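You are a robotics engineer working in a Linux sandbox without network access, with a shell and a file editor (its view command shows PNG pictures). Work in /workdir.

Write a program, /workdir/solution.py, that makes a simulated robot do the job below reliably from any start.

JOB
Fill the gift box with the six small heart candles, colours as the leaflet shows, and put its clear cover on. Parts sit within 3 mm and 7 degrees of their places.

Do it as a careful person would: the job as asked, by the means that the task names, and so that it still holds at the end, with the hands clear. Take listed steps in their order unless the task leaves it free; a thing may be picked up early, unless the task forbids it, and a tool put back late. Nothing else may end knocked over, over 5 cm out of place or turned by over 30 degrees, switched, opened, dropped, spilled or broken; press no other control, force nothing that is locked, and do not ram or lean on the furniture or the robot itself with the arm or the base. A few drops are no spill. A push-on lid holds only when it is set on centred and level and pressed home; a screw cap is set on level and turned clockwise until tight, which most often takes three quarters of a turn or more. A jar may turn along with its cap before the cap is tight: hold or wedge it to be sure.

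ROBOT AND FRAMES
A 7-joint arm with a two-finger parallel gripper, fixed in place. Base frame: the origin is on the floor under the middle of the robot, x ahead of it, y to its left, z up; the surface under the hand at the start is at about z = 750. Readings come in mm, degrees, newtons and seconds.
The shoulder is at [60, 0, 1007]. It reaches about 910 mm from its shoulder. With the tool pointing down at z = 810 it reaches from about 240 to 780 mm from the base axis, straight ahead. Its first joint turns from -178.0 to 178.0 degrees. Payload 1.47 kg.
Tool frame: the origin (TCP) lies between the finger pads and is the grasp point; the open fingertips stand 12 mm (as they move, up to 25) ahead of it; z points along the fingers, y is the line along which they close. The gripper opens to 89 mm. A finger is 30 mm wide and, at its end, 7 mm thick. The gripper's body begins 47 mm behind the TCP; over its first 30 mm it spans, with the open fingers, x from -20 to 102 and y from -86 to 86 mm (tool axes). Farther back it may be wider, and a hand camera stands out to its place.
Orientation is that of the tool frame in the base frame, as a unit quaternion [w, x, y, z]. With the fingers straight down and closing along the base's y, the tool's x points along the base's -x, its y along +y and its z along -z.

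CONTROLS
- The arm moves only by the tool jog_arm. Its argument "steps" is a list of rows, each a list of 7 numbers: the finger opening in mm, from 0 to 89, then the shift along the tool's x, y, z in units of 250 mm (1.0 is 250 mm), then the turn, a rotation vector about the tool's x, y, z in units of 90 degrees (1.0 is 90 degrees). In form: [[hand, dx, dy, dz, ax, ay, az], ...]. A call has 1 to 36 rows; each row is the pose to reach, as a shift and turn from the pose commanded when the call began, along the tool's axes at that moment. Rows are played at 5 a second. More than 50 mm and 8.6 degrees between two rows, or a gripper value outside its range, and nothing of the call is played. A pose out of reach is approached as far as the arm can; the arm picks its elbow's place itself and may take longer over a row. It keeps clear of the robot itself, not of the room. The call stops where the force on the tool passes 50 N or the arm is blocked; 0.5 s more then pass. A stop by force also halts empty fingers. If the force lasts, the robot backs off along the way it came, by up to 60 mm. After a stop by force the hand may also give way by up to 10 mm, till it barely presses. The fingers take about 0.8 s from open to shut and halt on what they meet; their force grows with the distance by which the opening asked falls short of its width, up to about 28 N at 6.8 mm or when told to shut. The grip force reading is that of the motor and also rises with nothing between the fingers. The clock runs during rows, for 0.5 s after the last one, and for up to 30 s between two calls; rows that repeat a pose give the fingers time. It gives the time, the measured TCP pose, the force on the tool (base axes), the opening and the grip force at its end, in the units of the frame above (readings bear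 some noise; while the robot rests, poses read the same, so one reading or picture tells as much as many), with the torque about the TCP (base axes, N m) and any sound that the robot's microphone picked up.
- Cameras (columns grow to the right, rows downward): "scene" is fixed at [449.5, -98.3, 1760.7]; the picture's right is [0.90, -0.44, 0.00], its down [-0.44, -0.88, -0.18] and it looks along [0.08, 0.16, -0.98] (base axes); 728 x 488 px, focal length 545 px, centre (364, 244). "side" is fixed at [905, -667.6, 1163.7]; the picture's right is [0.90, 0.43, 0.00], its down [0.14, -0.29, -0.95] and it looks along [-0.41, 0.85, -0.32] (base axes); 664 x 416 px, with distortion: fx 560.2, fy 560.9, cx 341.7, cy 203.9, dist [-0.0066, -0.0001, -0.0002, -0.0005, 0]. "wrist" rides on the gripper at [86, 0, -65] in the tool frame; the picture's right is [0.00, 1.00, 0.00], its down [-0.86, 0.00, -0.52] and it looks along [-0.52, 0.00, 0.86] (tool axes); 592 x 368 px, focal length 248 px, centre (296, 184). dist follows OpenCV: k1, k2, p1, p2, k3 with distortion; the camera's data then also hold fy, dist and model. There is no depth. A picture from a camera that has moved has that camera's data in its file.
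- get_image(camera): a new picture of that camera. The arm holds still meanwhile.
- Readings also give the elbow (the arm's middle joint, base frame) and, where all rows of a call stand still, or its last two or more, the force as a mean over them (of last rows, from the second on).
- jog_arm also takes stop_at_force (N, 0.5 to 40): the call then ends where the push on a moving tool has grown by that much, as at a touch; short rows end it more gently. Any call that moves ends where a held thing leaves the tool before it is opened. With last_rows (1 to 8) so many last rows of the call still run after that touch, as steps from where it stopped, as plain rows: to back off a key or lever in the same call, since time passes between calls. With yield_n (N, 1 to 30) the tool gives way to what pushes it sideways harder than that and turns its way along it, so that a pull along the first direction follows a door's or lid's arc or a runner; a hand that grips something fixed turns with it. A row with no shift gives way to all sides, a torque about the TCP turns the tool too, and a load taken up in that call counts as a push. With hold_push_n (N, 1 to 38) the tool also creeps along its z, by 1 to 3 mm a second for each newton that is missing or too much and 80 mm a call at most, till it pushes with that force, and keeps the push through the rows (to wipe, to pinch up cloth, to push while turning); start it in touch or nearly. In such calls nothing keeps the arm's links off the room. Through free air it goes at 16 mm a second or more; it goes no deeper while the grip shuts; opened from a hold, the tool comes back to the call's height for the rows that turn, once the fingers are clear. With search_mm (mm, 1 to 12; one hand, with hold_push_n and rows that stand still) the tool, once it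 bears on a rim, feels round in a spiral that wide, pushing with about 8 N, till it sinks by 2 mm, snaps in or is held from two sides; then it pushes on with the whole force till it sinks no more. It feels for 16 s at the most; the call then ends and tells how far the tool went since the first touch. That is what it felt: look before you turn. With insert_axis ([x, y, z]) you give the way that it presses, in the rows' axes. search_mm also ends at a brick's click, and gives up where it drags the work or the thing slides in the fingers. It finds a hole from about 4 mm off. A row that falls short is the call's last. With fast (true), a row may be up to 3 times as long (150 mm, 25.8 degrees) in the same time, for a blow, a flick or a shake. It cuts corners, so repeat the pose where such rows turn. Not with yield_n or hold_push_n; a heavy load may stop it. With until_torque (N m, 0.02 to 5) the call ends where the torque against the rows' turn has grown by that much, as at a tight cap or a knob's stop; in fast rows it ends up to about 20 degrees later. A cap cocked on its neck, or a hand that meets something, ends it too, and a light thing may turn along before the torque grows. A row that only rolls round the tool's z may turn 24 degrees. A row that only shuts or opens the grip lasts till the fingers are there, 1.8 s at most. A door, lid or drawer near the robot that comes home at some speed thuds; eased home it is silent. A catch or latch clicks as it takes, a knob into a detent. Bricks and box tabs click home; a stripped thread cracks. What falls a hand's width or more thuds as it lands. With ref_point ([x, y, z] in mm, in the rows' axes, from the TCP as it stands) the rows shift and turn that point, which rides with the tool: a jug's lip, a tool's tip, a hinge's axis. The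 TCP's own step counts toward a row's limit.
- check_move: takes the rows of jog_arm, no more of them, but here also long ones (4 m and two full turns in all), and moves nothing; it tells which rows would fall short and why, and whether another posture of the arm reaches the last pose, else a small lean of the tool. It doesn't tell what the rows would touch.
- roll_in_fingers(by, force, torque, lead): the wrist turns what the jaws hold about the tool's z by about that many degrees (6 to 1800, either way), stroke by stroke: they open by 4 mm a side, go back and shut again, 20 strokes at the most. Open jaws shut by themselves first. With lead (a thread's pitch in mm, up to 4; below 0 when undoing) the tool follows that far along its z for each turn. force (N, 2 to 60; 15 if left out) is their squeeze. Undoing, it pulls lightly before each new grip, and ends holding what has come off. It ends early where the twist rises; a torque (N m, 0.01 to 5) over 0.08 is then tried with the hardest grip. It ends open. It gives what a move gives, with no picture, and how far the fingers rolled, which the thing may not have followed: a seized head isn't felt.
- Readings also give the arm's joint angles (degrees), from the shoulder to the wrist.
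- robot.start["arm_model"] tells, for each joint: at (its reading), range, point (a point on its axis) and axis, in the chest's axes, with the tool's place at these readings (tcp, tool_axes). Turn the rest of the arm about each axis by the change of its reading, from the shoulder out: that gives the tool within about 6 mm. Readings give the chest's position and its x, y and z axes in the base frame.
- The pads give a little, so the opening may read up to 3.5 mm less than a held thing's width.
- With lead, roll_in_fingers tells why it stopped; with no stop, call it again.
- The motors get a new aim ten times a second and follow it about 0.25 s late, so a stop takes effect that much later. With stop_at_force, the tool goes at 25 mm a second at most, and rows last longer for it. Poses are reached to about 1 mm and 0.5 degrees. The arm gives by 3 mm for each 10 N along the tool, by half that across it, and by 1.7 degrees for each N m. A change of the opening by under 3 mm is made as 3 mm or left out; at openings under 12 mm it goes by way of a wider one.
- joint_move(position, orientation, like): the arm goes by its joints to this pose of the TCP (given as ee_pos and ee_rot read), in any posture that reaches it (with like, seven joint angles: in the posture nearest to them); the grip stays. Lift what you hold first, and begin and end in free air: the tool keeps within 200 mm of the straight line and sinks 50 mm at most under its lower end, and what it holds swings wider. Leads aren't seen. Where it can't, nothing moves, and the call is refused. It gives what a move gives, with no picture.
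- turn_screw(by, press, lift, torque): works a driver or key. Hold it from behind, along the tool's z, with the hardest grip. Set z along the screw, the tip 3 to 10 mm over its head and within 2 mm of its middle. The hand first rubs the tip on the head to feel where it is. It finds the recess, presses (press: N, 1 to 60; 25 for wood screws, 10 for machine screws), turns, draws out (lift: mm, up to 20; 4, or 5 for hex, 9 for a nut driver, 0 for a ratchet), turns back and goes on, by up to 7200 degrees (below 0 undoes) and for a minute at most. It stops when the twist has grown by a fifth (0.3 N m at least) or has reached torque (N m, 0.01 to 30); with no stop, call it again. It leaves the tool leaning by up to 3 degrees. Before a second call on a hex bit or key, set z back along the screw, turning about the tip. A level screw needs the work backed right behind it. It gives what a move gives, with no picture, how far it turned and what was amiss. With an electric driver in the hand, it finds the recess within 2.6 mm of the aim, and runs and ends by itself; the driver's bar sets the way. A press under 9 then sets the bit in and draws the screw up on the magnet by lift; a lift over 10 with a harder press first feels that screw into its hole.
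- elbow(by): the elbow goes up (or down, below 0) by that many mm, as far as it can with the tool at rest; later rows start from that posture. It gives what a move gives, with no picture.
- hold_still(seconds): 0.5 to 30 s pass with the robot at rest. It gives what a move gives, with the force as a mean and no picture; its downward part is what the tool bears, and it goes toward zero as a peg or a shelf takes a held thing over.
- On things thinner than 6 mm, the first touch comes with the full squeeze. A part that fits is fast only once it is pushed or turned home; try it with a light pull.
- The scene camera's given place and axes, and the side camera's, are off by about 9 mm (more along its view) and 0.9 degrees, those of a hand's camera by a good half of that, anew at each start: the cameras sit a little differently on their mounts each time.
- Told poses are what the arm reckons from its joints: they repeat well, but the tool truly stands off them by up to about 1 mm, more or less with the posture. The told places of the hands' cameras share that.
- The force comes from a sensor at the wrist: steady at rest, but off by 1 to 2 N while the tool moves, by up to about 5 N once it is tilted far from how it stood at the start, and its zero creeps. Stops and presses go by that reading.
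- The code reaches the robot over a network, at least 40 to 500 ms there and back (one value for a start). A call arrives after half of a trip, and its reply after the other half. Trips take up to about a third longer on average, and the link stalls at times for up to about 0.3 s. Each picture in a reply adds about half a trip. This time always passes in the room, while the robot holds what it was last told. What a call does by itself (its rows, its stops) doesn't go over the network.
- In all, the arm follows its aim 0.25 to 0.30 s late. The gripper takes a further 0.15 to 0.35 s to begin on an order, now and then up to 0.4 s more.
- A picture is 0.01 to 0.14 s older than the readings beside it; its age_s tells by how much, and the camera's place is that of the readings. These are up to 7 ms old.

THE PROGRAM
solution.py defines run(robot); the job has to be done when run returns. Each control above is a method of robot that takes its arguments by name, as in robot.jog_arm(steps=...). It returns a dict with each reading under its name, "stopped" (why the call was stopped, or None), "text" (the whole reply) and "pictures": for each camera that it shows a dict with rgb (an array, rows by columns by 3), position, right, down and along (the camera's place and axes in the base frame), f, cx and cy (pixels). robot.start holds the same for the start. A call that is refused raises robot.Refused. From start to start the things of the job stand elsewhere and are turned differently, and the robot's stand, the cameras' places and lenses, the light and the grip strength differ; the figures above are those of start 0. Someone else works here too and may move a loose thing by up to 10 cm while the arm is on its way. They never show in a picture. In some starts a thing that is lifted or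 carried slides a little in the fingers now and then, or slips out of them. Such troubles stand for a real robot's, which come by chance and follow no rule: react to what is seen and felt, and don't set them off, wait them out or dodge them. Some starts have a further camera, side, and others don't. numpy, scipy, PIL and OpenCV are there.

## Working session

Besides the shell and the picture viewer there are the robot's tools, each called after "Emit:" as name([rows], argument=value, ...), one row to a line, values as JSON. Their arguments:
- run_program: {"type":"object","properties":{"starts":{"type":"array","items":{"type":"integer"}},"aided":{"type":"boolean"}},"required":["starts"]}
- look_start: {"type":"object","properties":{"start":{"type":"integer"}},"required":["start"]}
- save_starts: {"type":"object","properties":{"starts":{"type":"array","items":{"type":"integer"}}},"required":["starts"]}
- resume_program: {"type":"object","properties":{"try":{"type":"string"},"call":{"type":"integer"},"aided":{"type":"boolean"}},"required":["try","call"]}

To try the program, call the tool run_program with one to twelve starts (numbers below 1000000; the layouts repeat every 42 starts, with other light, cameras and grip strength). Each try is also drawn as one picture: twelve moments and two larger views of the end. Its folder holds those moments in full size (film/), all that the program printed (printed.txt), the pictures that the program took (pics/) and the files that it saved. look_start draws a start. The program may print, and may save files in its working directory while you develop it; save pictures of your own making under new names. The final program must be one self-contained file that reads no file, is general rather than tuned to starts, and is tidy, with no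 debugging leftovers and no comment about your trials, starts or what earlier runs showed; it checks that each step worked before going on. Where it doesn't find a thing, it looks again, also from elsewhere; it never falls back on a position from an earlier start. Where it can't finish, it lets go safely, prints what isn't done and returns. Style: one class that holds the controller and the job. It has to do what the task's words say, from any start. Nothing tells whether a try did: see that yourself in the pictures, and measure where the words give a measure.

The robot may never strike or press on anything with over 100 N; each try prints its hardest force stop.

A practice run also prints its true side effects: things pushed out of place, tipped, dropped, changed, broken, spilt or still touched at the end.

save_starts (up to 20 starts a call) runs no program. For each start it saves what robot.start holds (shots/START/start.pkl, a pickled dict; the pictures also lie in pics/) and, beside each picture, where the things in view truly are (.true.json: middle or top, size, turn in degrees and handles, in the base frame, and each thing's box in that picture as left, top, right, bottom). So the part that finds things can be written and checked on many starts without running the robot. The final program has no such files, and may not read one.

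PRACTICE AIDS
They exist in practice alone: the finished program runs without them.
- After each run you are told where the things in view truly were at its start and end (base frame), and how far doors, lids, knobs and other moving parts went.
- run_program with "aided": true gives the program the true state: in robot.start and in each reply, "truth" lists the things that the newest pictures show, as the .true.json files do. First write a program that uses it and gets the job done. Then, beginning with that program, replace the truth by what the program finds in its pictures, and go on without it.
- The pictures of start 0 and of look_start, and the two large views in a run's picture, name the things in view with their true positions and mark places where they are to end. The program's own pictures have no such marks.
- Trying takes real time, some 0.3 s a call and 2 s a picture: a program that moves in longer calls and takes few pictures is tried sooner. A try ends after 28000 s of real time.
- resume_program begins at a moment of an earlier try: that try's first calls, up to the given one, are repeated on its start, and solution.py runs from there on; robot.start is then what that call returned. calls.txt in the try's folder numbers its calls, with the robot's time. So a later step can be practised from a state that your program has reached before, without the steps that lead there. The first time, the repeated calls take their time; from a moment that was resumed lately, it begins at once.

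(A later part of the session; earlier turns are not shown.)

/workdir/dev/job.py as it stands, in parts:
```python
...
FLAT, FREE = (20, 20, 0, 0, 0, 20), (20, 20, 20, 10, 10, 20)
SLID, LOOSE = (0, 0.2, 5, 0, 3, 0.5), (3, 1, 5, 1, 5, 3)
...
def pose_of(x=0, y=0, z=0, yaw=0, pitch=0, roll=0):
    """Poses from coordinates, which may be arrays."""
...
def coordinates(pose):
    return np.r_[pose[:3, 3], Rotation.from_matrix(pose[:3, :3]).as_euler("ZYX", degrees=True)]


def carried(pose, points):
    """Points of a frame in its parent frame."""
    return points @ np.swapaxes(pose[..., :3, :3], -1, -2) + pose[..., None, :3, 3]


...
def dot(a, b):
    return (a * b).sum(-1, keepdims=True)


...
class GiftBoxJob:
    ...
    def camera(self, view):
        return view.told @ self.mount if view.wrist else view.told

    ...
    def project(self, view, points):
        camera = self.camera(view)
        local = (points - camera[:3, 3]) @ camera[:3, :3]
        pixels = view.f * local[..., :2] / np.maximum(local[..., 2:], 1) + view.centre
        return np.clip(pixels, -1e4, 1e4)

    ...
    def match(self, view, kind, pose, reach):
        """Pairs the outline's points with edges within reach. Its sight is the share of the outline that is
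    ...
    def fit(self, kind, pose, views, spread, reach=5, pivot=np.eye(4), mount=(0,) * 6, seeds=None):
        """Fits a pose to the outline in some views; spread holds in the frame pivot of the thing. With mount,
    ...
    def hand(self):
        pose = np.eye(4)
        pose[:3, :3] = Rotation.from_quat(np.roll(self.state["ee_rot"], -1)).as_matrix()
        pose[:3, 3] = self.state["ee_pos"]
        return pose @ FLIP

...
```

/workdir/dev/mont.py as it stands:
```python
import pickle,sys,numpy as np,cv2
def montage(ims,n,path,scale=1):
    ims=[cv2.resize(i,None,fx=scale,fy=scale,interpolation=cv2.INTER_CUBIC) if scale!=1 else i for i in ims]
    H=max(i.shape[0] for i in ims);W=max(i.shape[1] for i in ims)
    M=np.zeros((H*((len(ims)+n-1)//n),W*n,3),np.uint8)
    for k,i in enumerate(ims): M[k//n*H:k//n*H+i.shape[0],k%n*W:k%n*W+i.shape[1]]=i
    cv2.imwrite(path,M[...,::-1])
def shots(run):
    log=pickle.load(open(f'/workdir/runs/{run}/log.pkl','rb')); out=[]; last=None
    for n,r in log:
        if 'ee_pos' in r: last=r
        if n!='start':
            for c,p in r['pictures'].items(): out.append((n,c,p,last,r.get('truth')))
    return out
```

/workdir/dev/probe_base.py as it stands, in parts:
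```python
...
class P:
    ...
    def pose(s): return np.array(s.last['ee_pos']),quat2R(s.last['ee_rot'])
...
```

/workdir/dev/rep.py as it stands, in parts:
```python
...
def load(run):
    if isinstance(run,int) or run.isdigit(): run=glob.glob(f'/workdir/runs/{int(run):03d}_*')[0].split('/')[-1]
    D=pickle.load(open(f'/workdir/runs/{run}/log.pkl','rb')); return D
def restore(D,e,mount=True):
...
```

View /workdir/dev/v/a.png

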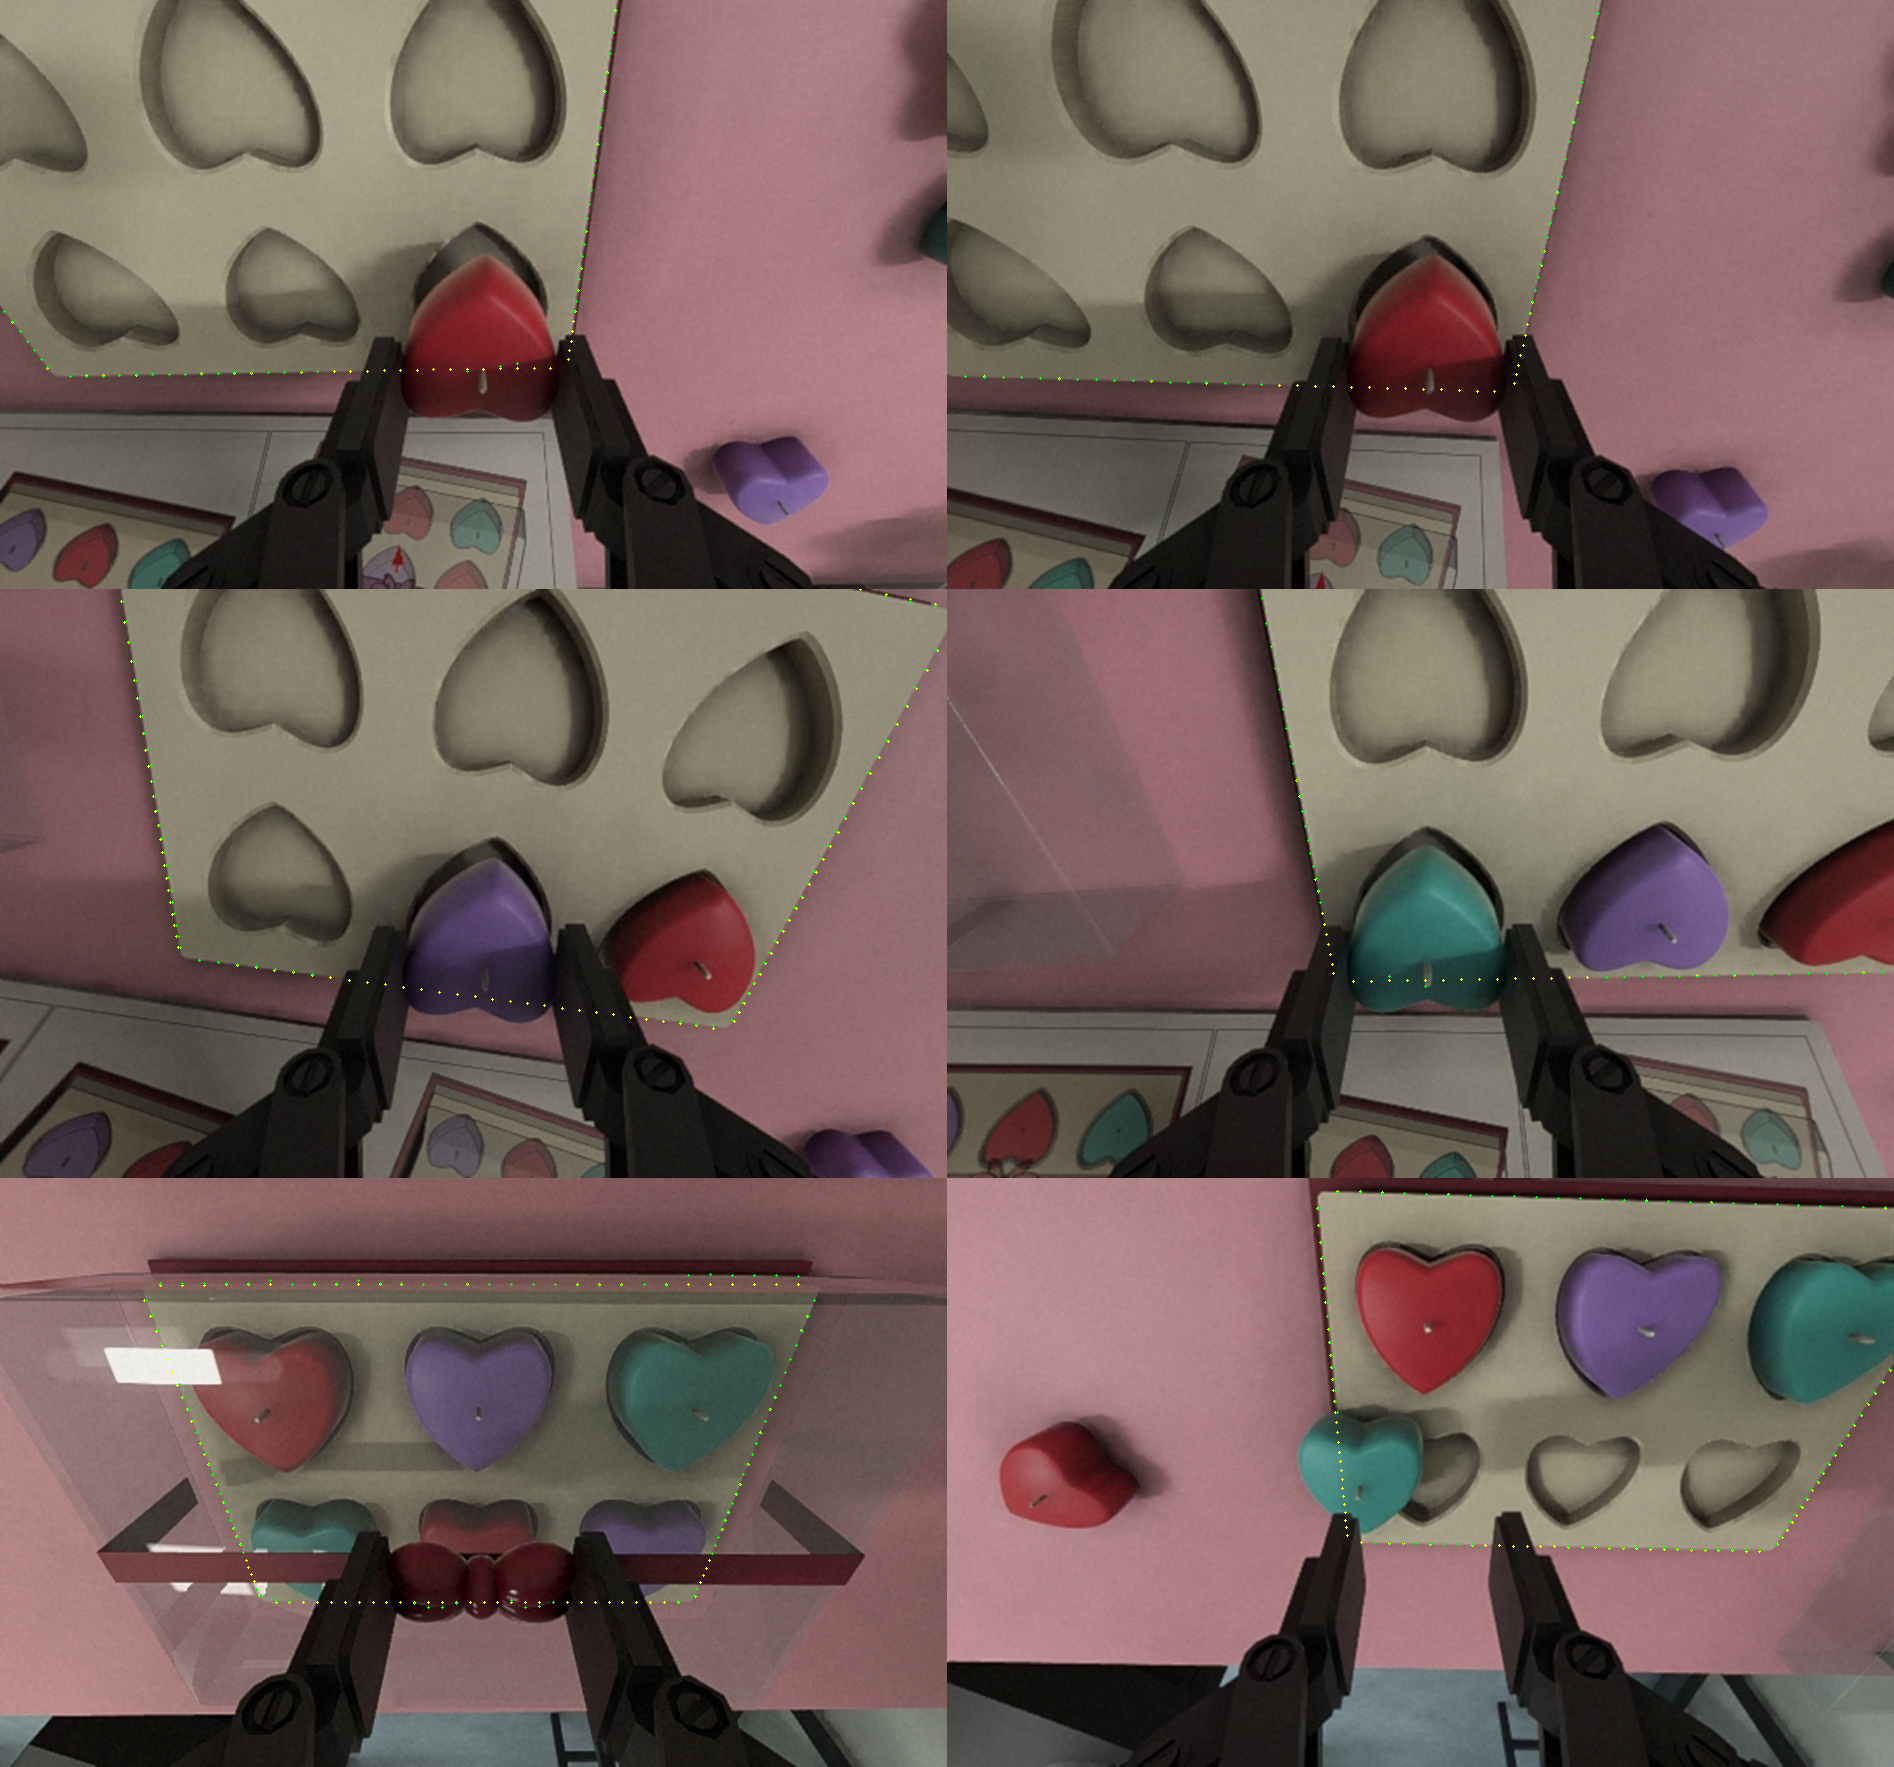

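```bash
cd /workdir/dev; cat > t5.py <<'E'
from rep import *
import sys,os
def cases(runs):
  for r in runs:
    D=load(r); L=D['log']; ref=None
    for i,e in enumerate(L):
        if e['step']=='pick':
            J,v=restore(D,e)
            c=min([*J.candles,J.cover],key=lambda c:norm(c.pose[:3,3]-v.hand[:3,3])); ref=None
            if c.kind=='cover': continue
            p=J.fit(c.kind,c.pose,[v],FLAT); ref=inv(v.hand)@p; k=0
            yield r,e,J,v,c.kind,ref,0
        if e['step']=='insert' and e['held'] and ref is not None and k<2:
            k+=1
            J,v=restore(D,e); yield r,e,J,v,J.held.kind,ref,k
RUNS=['017_start%d'%k for k in (3,4,5,6,7,8,10)]+['009_start0']
if __name__=='__main__':
  R={}
  for r,e,J,v,kind,ref,k in cases(RUNS):
    p=v.hand@ref; grip=inv(ref); pivot=pose_of(*carried(grip,np.array([[0,0,-18.]]))[0],coordinates(grip)[3])
    q=J.fit(kind,p,[v],(2,2,0,0,0,3),2,pivot); f=J.fit(kind,p,[v],LOOSE,3,pivot)
    m=J.match(v,kind,q,2); res=dot(m.pixels-J.project(v,carried(q,m.points)),m.normals)[:,0]
    bot=m.points[:,2]<3; top=m.points[:,2]>20
    w=lambda s:(res*m.weights)[s].sum()/max(m.weights[s].sum(),1e-6)
    R.setdefault((kind,k,int(np.sign(coordinates(grip)[3]))),[]).append(np.r_[w(bot),w(top),coordinates(inv(p@pivot)@f@pivot)])
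  np.set_printoptions(precision=2)
  print('res bottom, top | free fit change x y z yaw pitch roll')
  for key in sorted(R): A=np.array(R[key]); print(key,len(A),A.mean(0),A.std(0))
E
python t5.py
```

```text
res bottom, top | free fit change x y z yaw pitch roll
('purple', 0, -1) 3 [-0.4   0.06 -0.09  0.14 -0.47  0.35  2.81  0.03] [0.38 0.06 0.08 0.17 0.22 0.41 1.4  0.05]
('purple', 0, 1) 14 [ 0.24  0.08  0.38 -0.01  0.03 -0.08  0.77  0.02] [0.27 0.08 0.33 0.04 0.2  0.17 0.42 0.08]
('purple', 1, -1) 3 [ 0.23  0.78  1.44 -0.1   1.28 -1.92 -1.76  0.26] [0.05 0.25 0.24 0.25 0.14 0.36 0.08 0.06]
('purple', 1, 1) 13 [ 0.28  0.13  0.28 -0.03  0.18  0.31  0.46 -0.04] [0.23 0.16 0.54 0.12 0.37 0.7  0.34 0.15]
('purple', 2, -1) 3 [ 0.25  1.07  1.92 -0.01  1.72 -1.91 -1.52  0.13] [0.11 0.68 0.22 0.25 0.16 0.13 0.76 0.04]
('purple', 2, 1) 13 [ 0.45  0.2   0.58 -0.08  0.26  0.09  0.85 -0.01] [0.35 0.18 0.64 0.09 0.52 0.65 0.61 0.14]
('red', 0, -1) 7 [-0.38  0.18  0.21 -0.04 -0.14 -0.05  2.29 -0.03] [0.29 0.48 0.4  0.12 0.7  0.3  1.78 0.12]
('red', 0, 1) 9 [-0.18 -0.06 -0.11  0.01 -0.31  0.03  0.59  0.  ] [0.27 0.18 0.52 0.04 0.45 0.11 0.38 0.07]
('red', 1, -1) 7 [ 0.47  0.23  1.34 -0.2   1.19 -1.42 -1.84  0.07] [0.45 0.39 0.32 0.28 0.23 1.23 0.5  0.14]
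('red', 1, 1) 9 [ 0.03  0.04 -0.    0.1  -0.14  0.1   0.7  -0.02] [0.23 0.13 0.45 0.11 0.34 0.38 0.62 0.13]
('red', 2, -1) 7 [ 0.2   0.42  2.04 -0.06  1.72 -1.   -1.87 -0.12] [0.36 0.42 0.3  0.25 0.17 0.95 0.73 0.1 ]
('red', 2, 1) 9 [ 0.33  0.06  0.3   0.11 -0.01  0.44  0.85  0.13] [0.41 0.08 0.53 0.13 0.26 0.38 0.57 0.08]
('teal', 0, -1) 6 [ 0.17  0.18  0.6  -0.09  0.53 -0.42 -0.18 -0.03] [0.17 0.21 0.48 0.18 0.41 0.35 0.92 0.18]
('teal', 0, 1) 10 [-0.01  0.    0.05 -0.01 -0.11 -0.03  0.5   0.01] [0.4  0.07 0.45 0.03 0.35 0.09 0.43 0.09]
('teal', 1, -1) 6 [ 0.46  0.12  0.95 -0.16  0.86  0.   -0.78  0.12] [0.29 0.1  0.36 0.31 0.34 0.86 0.97 0.1 ]
('teal', 1, 1) 10 [-0.13  0.02 -0.32 -0.02 -0.43 -0.01  0.66  0.02] [0.55 0.07 0.53 0.07 0.39 0.28 0.61 0.04]
('teal', 2, -1) 6 [ 0.89  0.11  1.92 -0.08  1.72 -0.06 -1.38  0.14] [0.29 0.08 0.55 0.42 0.47 0.62 1.07 0.13]
('teal', 2, 1) 10 [ 0.43  0.    0.27  0.01 -0.02  0.03  0.88  0.03] [0.4  0.03 0.53 0.08 0.42 0.5  0.61 0.05]
```

```bash
cd /workdir/dev; cat > t6.py <<'E'
from t5 import *
C=list(cases(RUNS+['009_start1']))
import pickle
bins=np.arange(0,181,15)
np.set_printoptions(precision=2)
for ks in ((0,),(1,),(2,)):
  acc={}
  for r,e,J,v,kind,ref,k in C:
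    if k not in ks: continue
    p=v.hand@ref; grip=inv(ref); pivot=pose_of(*carried(grip,np.array([[0,0,-18.]]))[0],coordinates(grip)[3])
    q=J.fit(kind,p,[v],(2,2,0,0,0,3),2,pivot)
    m=J.match(v,kind,q,2); res=dot(m.pixels-J.project(v,carried(q,m.points)),m.normals)[:,0]
    res*=carried(inv(J.camera(v))@q,m.points)[:,2]/v.f
    ang=abs(np.degrees(np.arctan2(m.points[:,0],m.points[:,1]))); z=m.points[:,2]
    for a,zz,x,w in zip(ang,z,res,m.weights):
        if abs(x)<2: acc.setdefault((int(np.sign(coordinates(grip)[3])),'bot' if zz<3 else 'top' if zz>20 else 'side'),np.zeros((12,2)))[min(int(a//15),11)]+=(x*w,w)
  print('k',ks,bins[:-1]+7)
  for key in sorted(acc): A=acc[key]; print('  ',key,np.where(A[:,1]>8,A[:,0]/np.maximum(A[:,1],1e-9),np.nan))
E
python t6.py
```

```text
bash:  3046 Killed                     python t6.py
```

```bash
cd /workdir/dev && wc -l job.py debug_tail.py && sed -n 1,420p job.py
```

```text
 1149 job.py
  112 debug_tail.py
 1261 total
"""Fill the heart gift box as its leaflet shows and put the clear cover on.

Lengths are in mm, angles in degrees. A pose is a 4 x 4 matrix in the base frame. A thing's origin
is the middle of its underside, and hearts point toward their -y. The hand's frame is the tool's,
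turned so that z runs up the fingers; its x points toward the wrist camera.
"""
from itertools import product
from types import SimpleNamespace

import cv2
import numpy as np
from numpy.linalg import inv, norm
from scipy.interpolate import CubicSpline
from scipy.spatial.transform import Rotation

TABLE = 750.0
COLOURS = ("red", "purple", "teal")

# The parts. The heart's outline is its radius by the angle from the cleft.
BASE, INSERT, POCKET_FLOOR = (224, 154, 5), (212, 142, 19), 9
POCKETS = [(x, y) for y in (32.8, -35.2) for x in (-70, 0, 70)]
HEART = CubicSpline(
    [0, 12, 24, 33, 42, 52, 65, 80, 100, 120, 140, 160, 170, 180],
    [18.23, 20.19, 23.96, 26.64, 27.86, 27.32, 25.07, 22.28, 19.49, 18.01, 17.99, 19.45, 20.94, 22.4])
CANDLE_WIDTH, CANDLE_HEIGHT, BEVEL, WICK = 47, 22.6, 1.4, 33
COVER, COVER_SEAT, RIBBON, BOW = (219, 149, 42), 5, 12, (50, 29, 60)

# The leaflet, across and up its sheet from the middle heart of the plan's upper row.
LEAN, PLAN_RISE = 60, 90
SHEET, PLAN_FRAME = (-345, 75, -83, 214), (-60.5, 60.5, -61.5, 21.5)
PLAN_HEARTS = [(x, y) for y in (0, -37) for x in (-38, 0, 38)]

# The arm.
UPPER_ARM, FOREARM, FOREARM_BEND, WRIST_LENGTH, WRIST_OFFSET = 297.7, 351.2, 12.75, 246.8, 76.0
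FLIP = np.diag([1.0, -1.0, -1.0, 1.0])
WIDE_OPEN, HOVER = 89.0, 45.0

# The map of the table, and the expected error of a pose (x, y, z, turns about them) before a fit.
CELL, CELLS = 2.0, 640
FLAT, FREE = (20, 20, 0, 0, 0, 20), (20, 20, 20, 10, 10, 20)
SLID, LOOSE = (0, 0.2, 5, 0, 3, 0.5), (3, 1, 5, 1, 5, 3)
MOUNT = (6, 6, 6, 0.7, 0.7, 0.7)
NUDGES = [(0, 0), (0, 0), (0, -2), (2, 0), (0, 2), (-2, 0)]


def pose_of(x=0, y=0, z=0, yaw=0, pitch=0, roll=0):
    """Poses from coordinates, which may be arrays."""
    values = np.stack(np.broadcast_arrays(x, y, z, yaw, pitch, roll), -1).astype(float)
    flat = values.reshape(-1, 6)
    poses = np.tile(np.eye(4), (len(flat), 1, 1))
    poses[:, :3, :3] = Rotation.from_euler("ZYX", flat[:, 3:], degrees=True).as_matrix()
    poses[:, :3, 3] = flat[:, :3]
    return poses.reshape(values.shape[:-1] + (4, 4))


def coordinates(pose):
    return np.r_[pose[:3, 3], Rotation.from_matrix(pose[:3, :3]).as_euler("ZYX", degrees=True)]


def carried(pose, points):
    """Points of a frame in its parent frame."""
    return points @ np.swapaxes(pose[..., :3, :3], -1, -2) + pose[..., None, :3, 3]


def raised(pose, by):
    return pose_of(z=by) @ pose


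def apart(a, b):
    """Distance and angle between two poses."""
    turn = Rotation.from_matrix(a[:3, :3].T @ b[:3, :3]).magnitude()
    return norm(a[:3, 3] - b[:3, 3]), np.degrees(turn)


def unit(vectors):
    return vectors / (norm(vectors, axis=-1, keepdims=True) + 1e-12)


def dot(a, b):
    return (a * b).sum(-1, keepdims=True)


def at_height(points, z):
    points = np.asarray(points, float)
    return np.c_[points[:, :2], np.broadcast_to(z, len(points))]


def rectangle(length, width):
    return np.array([(1, 1), (-1, 1), (-1, -1), (1, -1)]) * (length / 2, width / 2)


def block(*spans, step=14):
    """Points on the surface of a block given by its spans in x, y and z."""
    axes = [np.linspace(a, b, int(np.ceil(abs(b - a) / step)) + 1) for a, b in spans]
    points = np.array(list(product(*axes)))
    return points[np.isclose(points[..., None], spans).any((1, 2))]


def lattice(middle, span, rise, step):
    """Points round a middle, up to span aside and up to rise above and below."""
    flat, upright = (np.arange(-(size // step), size // step + 1) * step for size in (span, rise))
    return middle + np.stack(np.meshgrid(flat, flat, upright), -1).reshape(-1, 3)


def stroke(a, b, outward, count):
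    """Samples of a straight edge; each row holds a point, the tangent and the outward side."""
    a, b = np.array(a, float), np.array(b, float)
    points = a + (b - a) * (np.arange(count)[:, None] + 1) / (count + 1)
    return np.hstack([points, np.tile(np.r_[unit(b - a), outward], (count, 1))])


def border(corners, count):
    """Samples of the edges of a flat rectangle."""
    return np.vstack([stroke(a, b, unit((a + b) / 2 - corners.mean(0)), count)
                      for a, b in zip(corners, np.roll(corners, -1, 0))])


def heart(count):
    """Points of a candle's outline and their outward normals."""
    angle = (np.arange(count) + 0.5) * 360 / count - 180
    points = HEART(abs(angle))[:, None] * np.c_[np.sin(np.radians(angle)), np.cos(np.radians(angle))]
    along = unit(np.roll(points, -1, 0) - np.roll(points, 1, 0))
    return at_height(points, 0), at_height(np.c_[-along[:, 1], along[:, 0]], 0)


def on_sheet(points):
    """Points of the leaflet's sheet in the leaflet's frame."""
    x, s = np.asarray(points, float).T
    return np.c_[x, s * np.cos(np.radians(LEAN)), (s + PLAN_RISE) * np.sin(np.radians(LEAN))]


def fingertip(opening):
    """How far the fingertips stand ahead of the TCP."""
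    return np.interp(opening, [0, 15, 30, 45, 55, 70, 89], [24.3, 25, 25, 23.4, 22.1, 18.7, 12.3])


SLOTS = [pose_of(x, y, POCKET_FLOOR) for x, y in POCKETS]


class GiftBoxJob:
    """The controller, its picture of the table, and the job."""

    def __init__(self, robot):
        self.robot = robot
        self.state = robot.start
        self.opening = WIDE_OPEN
        chest = np.array(self.state["chest axes"]).T
        self.shoulder = self.state["chest position"] + chest @ self.state["arm_model"]["point"][1]
        self.lens = inv(self.hand) @ self.told_pose(self.state["pictures"]["wrist"])
        self.mount = np.eye(4)
        self.calibrated = False

        scene = self.told_pose(self.state["pictures"]["scene"])
        self.middle = self.on_level(scene[:3, 3], scene[:3, 2], TABLE)
        span = (np.arange(CELLS) - CELLS / 2) * CELL
        self.cells = np.stack(np.meshgrid(span, span, [0]), -1)[:, :, 0] + self.middle
        self.table = np.zeros((CELLS, CELLS), np.uint8)

        self.box, self.cover, self.leaflet = map(self.thing, ("box", "cover", "leaflet"))
        self.candles = []
        self.plan = None
        self.filled = [False] * len(POCKETS)
        self.covered = False
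        self.held = None

    @staticmethod
    def thing(kind, pose=None, sure=False):
        """Something on the table; it is sure once the wrist camera has measured it."""
        return SimpleNamespace(kind=kind, pose=pose, sure=sure, askew=False, in_hand=None)

    # ---- Pictures ----

    @staticmethod
    def told_pose(picture):
        pose = np.eye(4)
        axes = np.array([picture["right"], picture["down"], picture["along"]]).T
        pose[:3, :3], pose[:3, 3] = Rotation.from_matrix(axes).as_matrix(), picture["position"]
        return pose

    @staticmethod
    def on_level(origin, ray, z):
        return origin + ray * (z - origin[2]) / ray[2]

    def camera(self, view):
        return view.told @ self.mount if view.wrist else view.told

    def look(self, camera="wrist"):
        return self.view_of(self.robot.get_image(camera=camera)["pictures"][camera], camera == "wrist")

    def view_of(self, picture, wrist):
        """A picture with its colour classes (-1 to 1) and the shades in which outlines are found."""
        image = cv2.GaussianBlur(np.asarray(picture["rgb"], np.float32), (0, 0), 0.6) + 8
        green = image[..., 1]
        warm, blue, light = np.log(image[..., 0] / green), np.log(image[..., 2] / green), image.max(2)

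        def both(*margins):
            return np.clip(np.min(margins, 0) / 0.05, -1, 1).astype(np.float32)

        lit = (light - 36) / 100
        classes = dict(
            red=both(warm - 0.58, blue + 0.12, lit), teal=both(-0.3 - warm, 0.12 - blue, lit),
            purple=both(blue - 0.19, warm - 0.02, 0.5 - warm, lit), warm=both(warm - 0.17, lit),
            pale=both(0.17 - warm, warm + 0.14, 0.06 - blue, lit - 0.15),
            table=both(warm - 0.17, 0.55 - warm, blue + 0.1, 0.2 - blue, lit))
        inks = [both(warm - 0.42, lit), both(blue - 0.09, 0.42 - warm, warm + 0.08, lit), both(-0.2 - warm, lit)]
        classes["ink"] = np.max(inks, 0)
        shades = dict(red=warm / 0.8, teal=-warm, purple=blue / 0.4, leaflet=-warm / 0.4,
                      box=green / 50, cover=-green / 50)
        view = SimpleNamespace(
            wrist=wrist, told=self.told_pose(picture), f=picture["f"], image=image, classes=classes, inks=inks,
            shades=shades, centre=np.array([picture["cx"], picture["cy"]]) - 0.5, open=np.ones(green.shape, np.float32))
        if wrist:
            view.hand = view.told @ inv(self.lens)
            for part in self.finger_parts(self.state["grip_width"]):
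                self.blank(view, view.open, carried(view.hand, part), 4)
        return view

    def project(self, view, points):
        camera = self.camera(view)
        local = (points - camera[:3, 3]) @ camera[:3, :3]
        pixels = view.f * local[..., :2] / np.maximum(local[..., 2:], 1) + view.centre
        return np.clip(pixels, -1e4, 1e4)

    def blank(self, view, mask, points, margin):
        """Clears the part of a mask that a convex body covers."""
        hull = cv2.convexHull(np.round(self.project(view, points)).astype(np.int32))
        cv2.fillConvexPoly(mask, hull, 0)
        cv2.polylines(mask, [hull], True, 0, 2 * margin)

    @staticmethod
    def sample(image, pixels):
        """Values at pixels; 0 outside the picture."""
        grid = pixels.astype(np.float32).reshape(-1, pixels.shape[-2], 2)
        return cv2.remap(image, grid, None, cv2.INTER_LINEAR).reshape(pixels.shape[:-1] + image.shape[2:])

    # ---- Finding things in a picture ----

    @staticmethod
    def outline(kind, eye):
        """Samples of the edges by which a thing is measured, as seen from eye (in its frame)."""
        if kind == "box":
            return border(at_height(rectangle(*INSERT[:2]), INSERT[2]), 30)
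        if kind == "leaflet":
            sheet, frame = (on_sheet([(a, c), (b, c), (b, d), (a, d)]) for a, b, c, d in (SHEET, PLAN_FRAME))
            return np.vstack([border(sheet, 30)[:30], border(frame, 12) * np.repeat([1, 1, -1], 3)])
        if kind == "cover":
            end, side, top = COVER[0] / 2, RIBBON / 2, COVER[2]
            edges = []
            for a, b in product((-1, 1), repeat=2):
                edges += [stroke((a * 32, b * side, top), (a * end, b * side, top), (0, b, 0), 14),
                          stroke((a * end, 0, top), (a * end, b * side, top), (a, 0, 0), 3),
                          stroke((a * end, b * side, 0), (a * end, b * side, top - 14), (0, b, 0), 6),
                          stroke((a * end, 0, 0), (a * end, b * side, 0), (0, 0, -1), 3)]
            return np.vstack(edges)
        points, normals = heart(72)
        points -= BEVEL * normals
        tangents, up = np.cross(normals, (0, 0, 1)), np.array([0.0, 0.0, 1.0])
        facing = dot(normals, eye - points)[:, 0] > 0
        edges = []
        for z, sign in ((BEVEL, -1), (CANDLE_HEIGHT - BEVEL, 1)):
            rim = facing != (sign * (eye[2] - z) > 0)
            edges.append(np.hstack([at_height(points, z), tangents, normals + sign * up])[rim])
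        for k in np.flatnonzero((facing != np.roll(facing, 1)) & (norm(points - (0, 18, 0), axis=1) > 10)):
            edges.append(stroke(points[k], points[k] + CANDLE_HEIGHT * up, normals[k], 3))
        edges = np.vstack(edges)
        across = unit(np.cross(edges[:, 3:6], edges[:, :3] - eye))
        edges[:, 6:] = across * np.sign(dot(across, edges[:, 6:]))
        edges[:, :3] += BEVEL * edges[:, 6:]
        return edges

    def probes(self, kind, eye):
        """Groups of points of a thing with the colour class that they show (or lack) and a weight."""
        if kind == "box":
            def rings(*grown):
                return np.vstack([border(at_height(rectangle(INSERT[0] + by, INSERT[1] + by), INSERT[2]),
                                         5)[:, :3] for by in grown])
            return [(rings(-8, -22), "pale", 0.5), (rings(20, 40), "warm", 0.5)]
        if kind == "cover":
            along = [-104, -90, -75, -60, -45, 45, 60, 75, 90, 104]
            ribbon = at_height([(x, 0) for x in along], COVER[2])
            beside = at_height([*product(along, (-15, 15)), (-124, 0), (124, 0)], COVER[2])
            bow = at_height(list(product((-14, 14), (-8, 8))), COVER[2] + 8)
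            return [(ribbon, "red", 0.45), (beside, "red", -0.35), (bow, "red", 0.2)]
        if kind == "leaflet":
            left, right, foot, _ = SHEET
            across = np.linspace(left + 15, right - 10, 12)
            paper = on_sheet([*product(across, (foot + 8, 45)), *product((-19, 19), (-50, -30, 10))])
            before = on_sheet([(x, -PLAN_RISE) for x in across]) - (0, 10, 0)
            frame = on_sheet([*product((-40, 0, 40), (-60, 20)), *product((-59, 59), (-40, 0))])
            return [(on_sheet(PLAN_HEARTS), "ink", 0.35), (paper, "pale", 0.35), (before, "pale", -0.2),
                    (frame, "warm", 0.1)]
        edges = self.outline(kind, eye)[::2]
        return [(edges[:, :3] - 3 * edges[:, 6:], kind, 0.5), (edges[:, :3] + 3 * edges[:, 6:], kind, -0.5)]

    def search(self, views, kind, places, turns):
        """Scores and poses, the best first: for each turn the best of the places for the thing's mark."""
        mark, colour = self.mark(kind)
        classes = [{name: image * view.open for name, image in view.classes.items()} for view in views]
        shown = np.min([np.concatenate([self.sample(shows[colour], self.project(view, part[:, None]))[:, 0]
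                                        for part in np.array_split(places, 8)])
                        for view, shows in zip(views, classes)], 0)
        places, found = places[shown >= min(shown.max(), 0.01)], []
        for turn in turns if shown.max() > 0 else ():
            score = 0
            for view, shows in zip(views, classes):
                eye = (self.camera(view)[:3, 3] - places.mean(0)) @ turn[:3, :3] + mark
                for points, name, weight in self.probes(kind, eye):
                    pixels = self.project(view, places[:, None] + carried(turn, points - mark))
                    score = score + weight * self.sample(shows[name], pixels).mean(1) / len(views)
            found.append((score.max(), pose_of(*places[score.argmax()]) @ turn @ pose_of(*-mark)))
        return sorted(found, key=lambda entry: -entry[0])

    @staticmethod
    def mark(kind):
        """A point on a thing's upright axis and the colour class that it shows from every side."""
        height, colour = dict(box=(INSERT[2], "pale"), cover=(COVER[2] + 6, "red"),
                              leaflet=(on_sheet([(0, 0)])[0, 2], "ink")).get(kind, (12, kind))
        return np.array([0, 0, height], float), colour

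    def match(self, view, kind, pose, reach):
        """Pairs the outline's points with edges within reach. Its sight is the share of the outline that is
        in the picture, its support the share of that which lies on an edge."""
        eye = inv(self.camera(view)) @ pose
        edges = self.outline(kind, inv(eye)[:3, 3])
        local = carried(eye, edges[:, :3])
        across = np.cross(edges[:, 3:6] @ eye[:3, :3].T, local)
        normals = unit((across * np.sign(dot(across, edges[:, 6:] @ eye[:3, :3].T)))[:, :2])
        pixels, zoom = self.project(view, carried(pose, edges[:, :3])), view.f / np.maximum(local[:, 2], 1)
        limit = np.clip(reach * zoom, 2.5, 24)[:, None]
        offsets = np.arange(-np.ceil(limit.max()) - 1, np.ceil(limit.max()) + 1.1, 0.5)
        lines = pixels[:, None] + normals[:, None] * offsets[:, None]
        shade, clear = self.sample(view.shades[kind], lines), self.sample(view.open, lines) > 0.99
        slope = np.where(clear[:, :-2] & clear[:, 2:], shade[:, :-2] - shade[:, 2:], np.nan)
        before, here, after, offsets = slope[:, :-2], slope[:, 1:-1], slope[:, 2:], offsets[2:-2]
        peaks = np.where((here >= before) & (here > after) & (abs(offsets) <= limit), here, 0)
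        index = np.arange(len(edges)), (peaks * (1 - 0.5 * (offsets / limit) ** 2)).argmax(1)
        found, sharp = peaks[index] > 0.05, np.clip(peaks[index] / 0.22, 0, 1)
        bulge = np.where(found, (before - 2 * here + after)[index], -1)
        shift = offsets[index[1]] + np.where(found, (before - after)[index], 0) / bulge / 4
        if kind in COLOURS:
            # A change of hue leans toward the darker side; the mix of the two colours shows the true edge.
            lines = pixels[:, None] + normals[:, None] * (shift[:, None] + np.linspace(-2.5, 2.5, 11))[..., None]
            colours = self.sample(view.image, lines)
            colours -= colours[:, -1:]
            mix = np.clip(dot(colours, colours[:, :1]) / (dot(colours[:, :1], colours[:, :1]) + 1), 0, 1)
            shift += (mix.sum((1, 2)) - 5.5) / 2 * sharp
        sighted = clear[:, 2:-2][:, abs(offsets) <= 2].all(1)
        close = np.exp(-0.5 * (shift * np.maximum(sharp, 0.4) / np.maximum(0.9, 0.6 * zoom)) ** 2)
        return SimpleNamespace(
            points=edges[found, :3], pixels=(pixels + normals * shift[:, None])[found], normals=normals[found],
            weights=sharp[found] ** 2, sight=sighted.mean(), support=(close * found)[sighted].sum() / max(sighted.sum(), 1))

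    def fit(self, kind, pose, views, spread, reach=5, pivot=np.eye(4), mount=(0,) * 6, seeds=None):
        """Fits a pose to the outline in some views; spread holds in the frame pivot of the thing. With mount,
        the wrist camera's mount is fitted too, starting from the edges that seeds (a pose a view) lie on."""
        scale, moved = np.r_[spread, mount] * np.tile(np.repeat([1, np.pi / 180], 3), 2), np.zeros(12)
        for turn, share in enumerate((1, 1, 1, 0.7, 0.5, 0.3, 0.3, 0.3)):
            hessian, gradient = np.eye(12), moved.copy()
            for (k, view), (part, place) in product(enumerate(views), self.parts(kind)):
                seen = self.match(view, part, (seeds[k] if seeds and turn < 3 else pose) @ place, reach * share)
                if not len(seen.points):
                    continue
                eye, points = inv(self.camera(view)) @ pose @ pivot, carried(inv(pivot) @ place, seen.points)
                local = carried(eye, points)
                rays = local[:, :2] / local[:, 2:]
                errors = dot(view.f * rays + view.centre - seen.pixels, seen.normals)[:, 0]
                by_place = np.c_[seen.normals, -dot(rays, seen.normals)] * view.f / local[:, 2:]
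                by_thing = by_place @ eye[:3, :3]
                slopes = scale * np.c_[by_thing, np.cross(points, by_thing), -by_place, np.cross(by_place, local)]
                weights = seen.weights / (1 + (errors / max(0.7, 2 * np.median(abs(errors)))) ** 2)
                hessian += slopes.T @ (slopes * weights[:, None])
                gradient += slopes.T @ (errors * weights)
            step = -np.linalg.solve(hessian, gradient)
            moved += step
            changes = [pose_of(*part[:3], *np.degrees(part[:2:-1])) for part in np.split(step * scale, 2)]
            pose, self.mount = pose @ pivot @ changes[0] @ inv(pivot), self.mount @ changes[1]
        return pose

    def parts(self, kind):
        """What a thing is measured by. The cover blurs the box's edges, so its candles count under it."""
        veiled = kind == "box" and (self.covered or self.held is self.cover)
        return [(kind, np.eye(4))] + [(self.plan[k], SLOTS[k]) for k in np.flatnonzero(self.filled) if veiled]

    def support(self, view, kind, pose):
        seen = [self.match(view, part, pose @ place, 2) for part, place in self.parts(kind)]
        return np.mean([part.support for part in seen if part.sight > 0.35] or [0])

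    def fits(self, view, kind, pose):
        return self.support(view, kind, pose) > (0.6 if kind in COLOURS else 0.5)

    @staticmethod
    def distinct(found, count, angle):
        """The first poses of a search that are turned well apart."""
        poses = []
        for _, pose in found:
            if len(poses) < count and all(apart(pose, other)[1] > angle for other in poses):
                poses.append(pose)
        return poses

    def find(self, view, kind, near, span):
        """The pose of a thing that stands on the table within span of near, or None."""
        step, turn = (3, 12) if kind in COLOURS else (5, 4) if kind == "cover" else (7, 6)
        mark = self.mark(kind)[0]
        turns = pose_of(yaw=np.arange(0, 180 if kind in ("box", "cover") else 360, turn))
        found = self.search([view], kind, lattice(np.r_[near[:2], TABLE] + mark, span, 0, step), turns)
        exact, poses = view.wrist and self.calibrated, []
        for pose in self.distinct(found, 3 if kind in COLOURS else 1, 70):
            turns = pose_of(yaw=coordinates(pose)[3] + turn * np.linspace(-1, 1, 5))
            score, pose = self.search([view], kind, lattice(pose[:3, 3] + mark, step, 0, step / 2), turns)[0]
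            if score > (0.62 if kind == "leaflet" else 0.45):
                fitted = self.fit(kind, pose, [view], FLAT if exact or kind != "box" else FREE, 4)
                poses += [fitted] if self.fits(view, kind, fitted) else [] if exact else [pose]
        return max(poses, key=lambda pose: self.support(view, kind, pose), default=None)

    def find_askew(self, views, kind, near):
        """The pose of a candle or the cover that may lie any way, from several views, or None."""
        if kind == "cover":
            places = lattice(np.r_[near[:2], TABLE + COVER[2] + 26], 50, 24, 6)
            turns = pose_of(0, 0, 0, *np.meshgrid(np.arange(0, 180, 4), (-12, 0, 12), (-14, 0, 14)))
        else:
```

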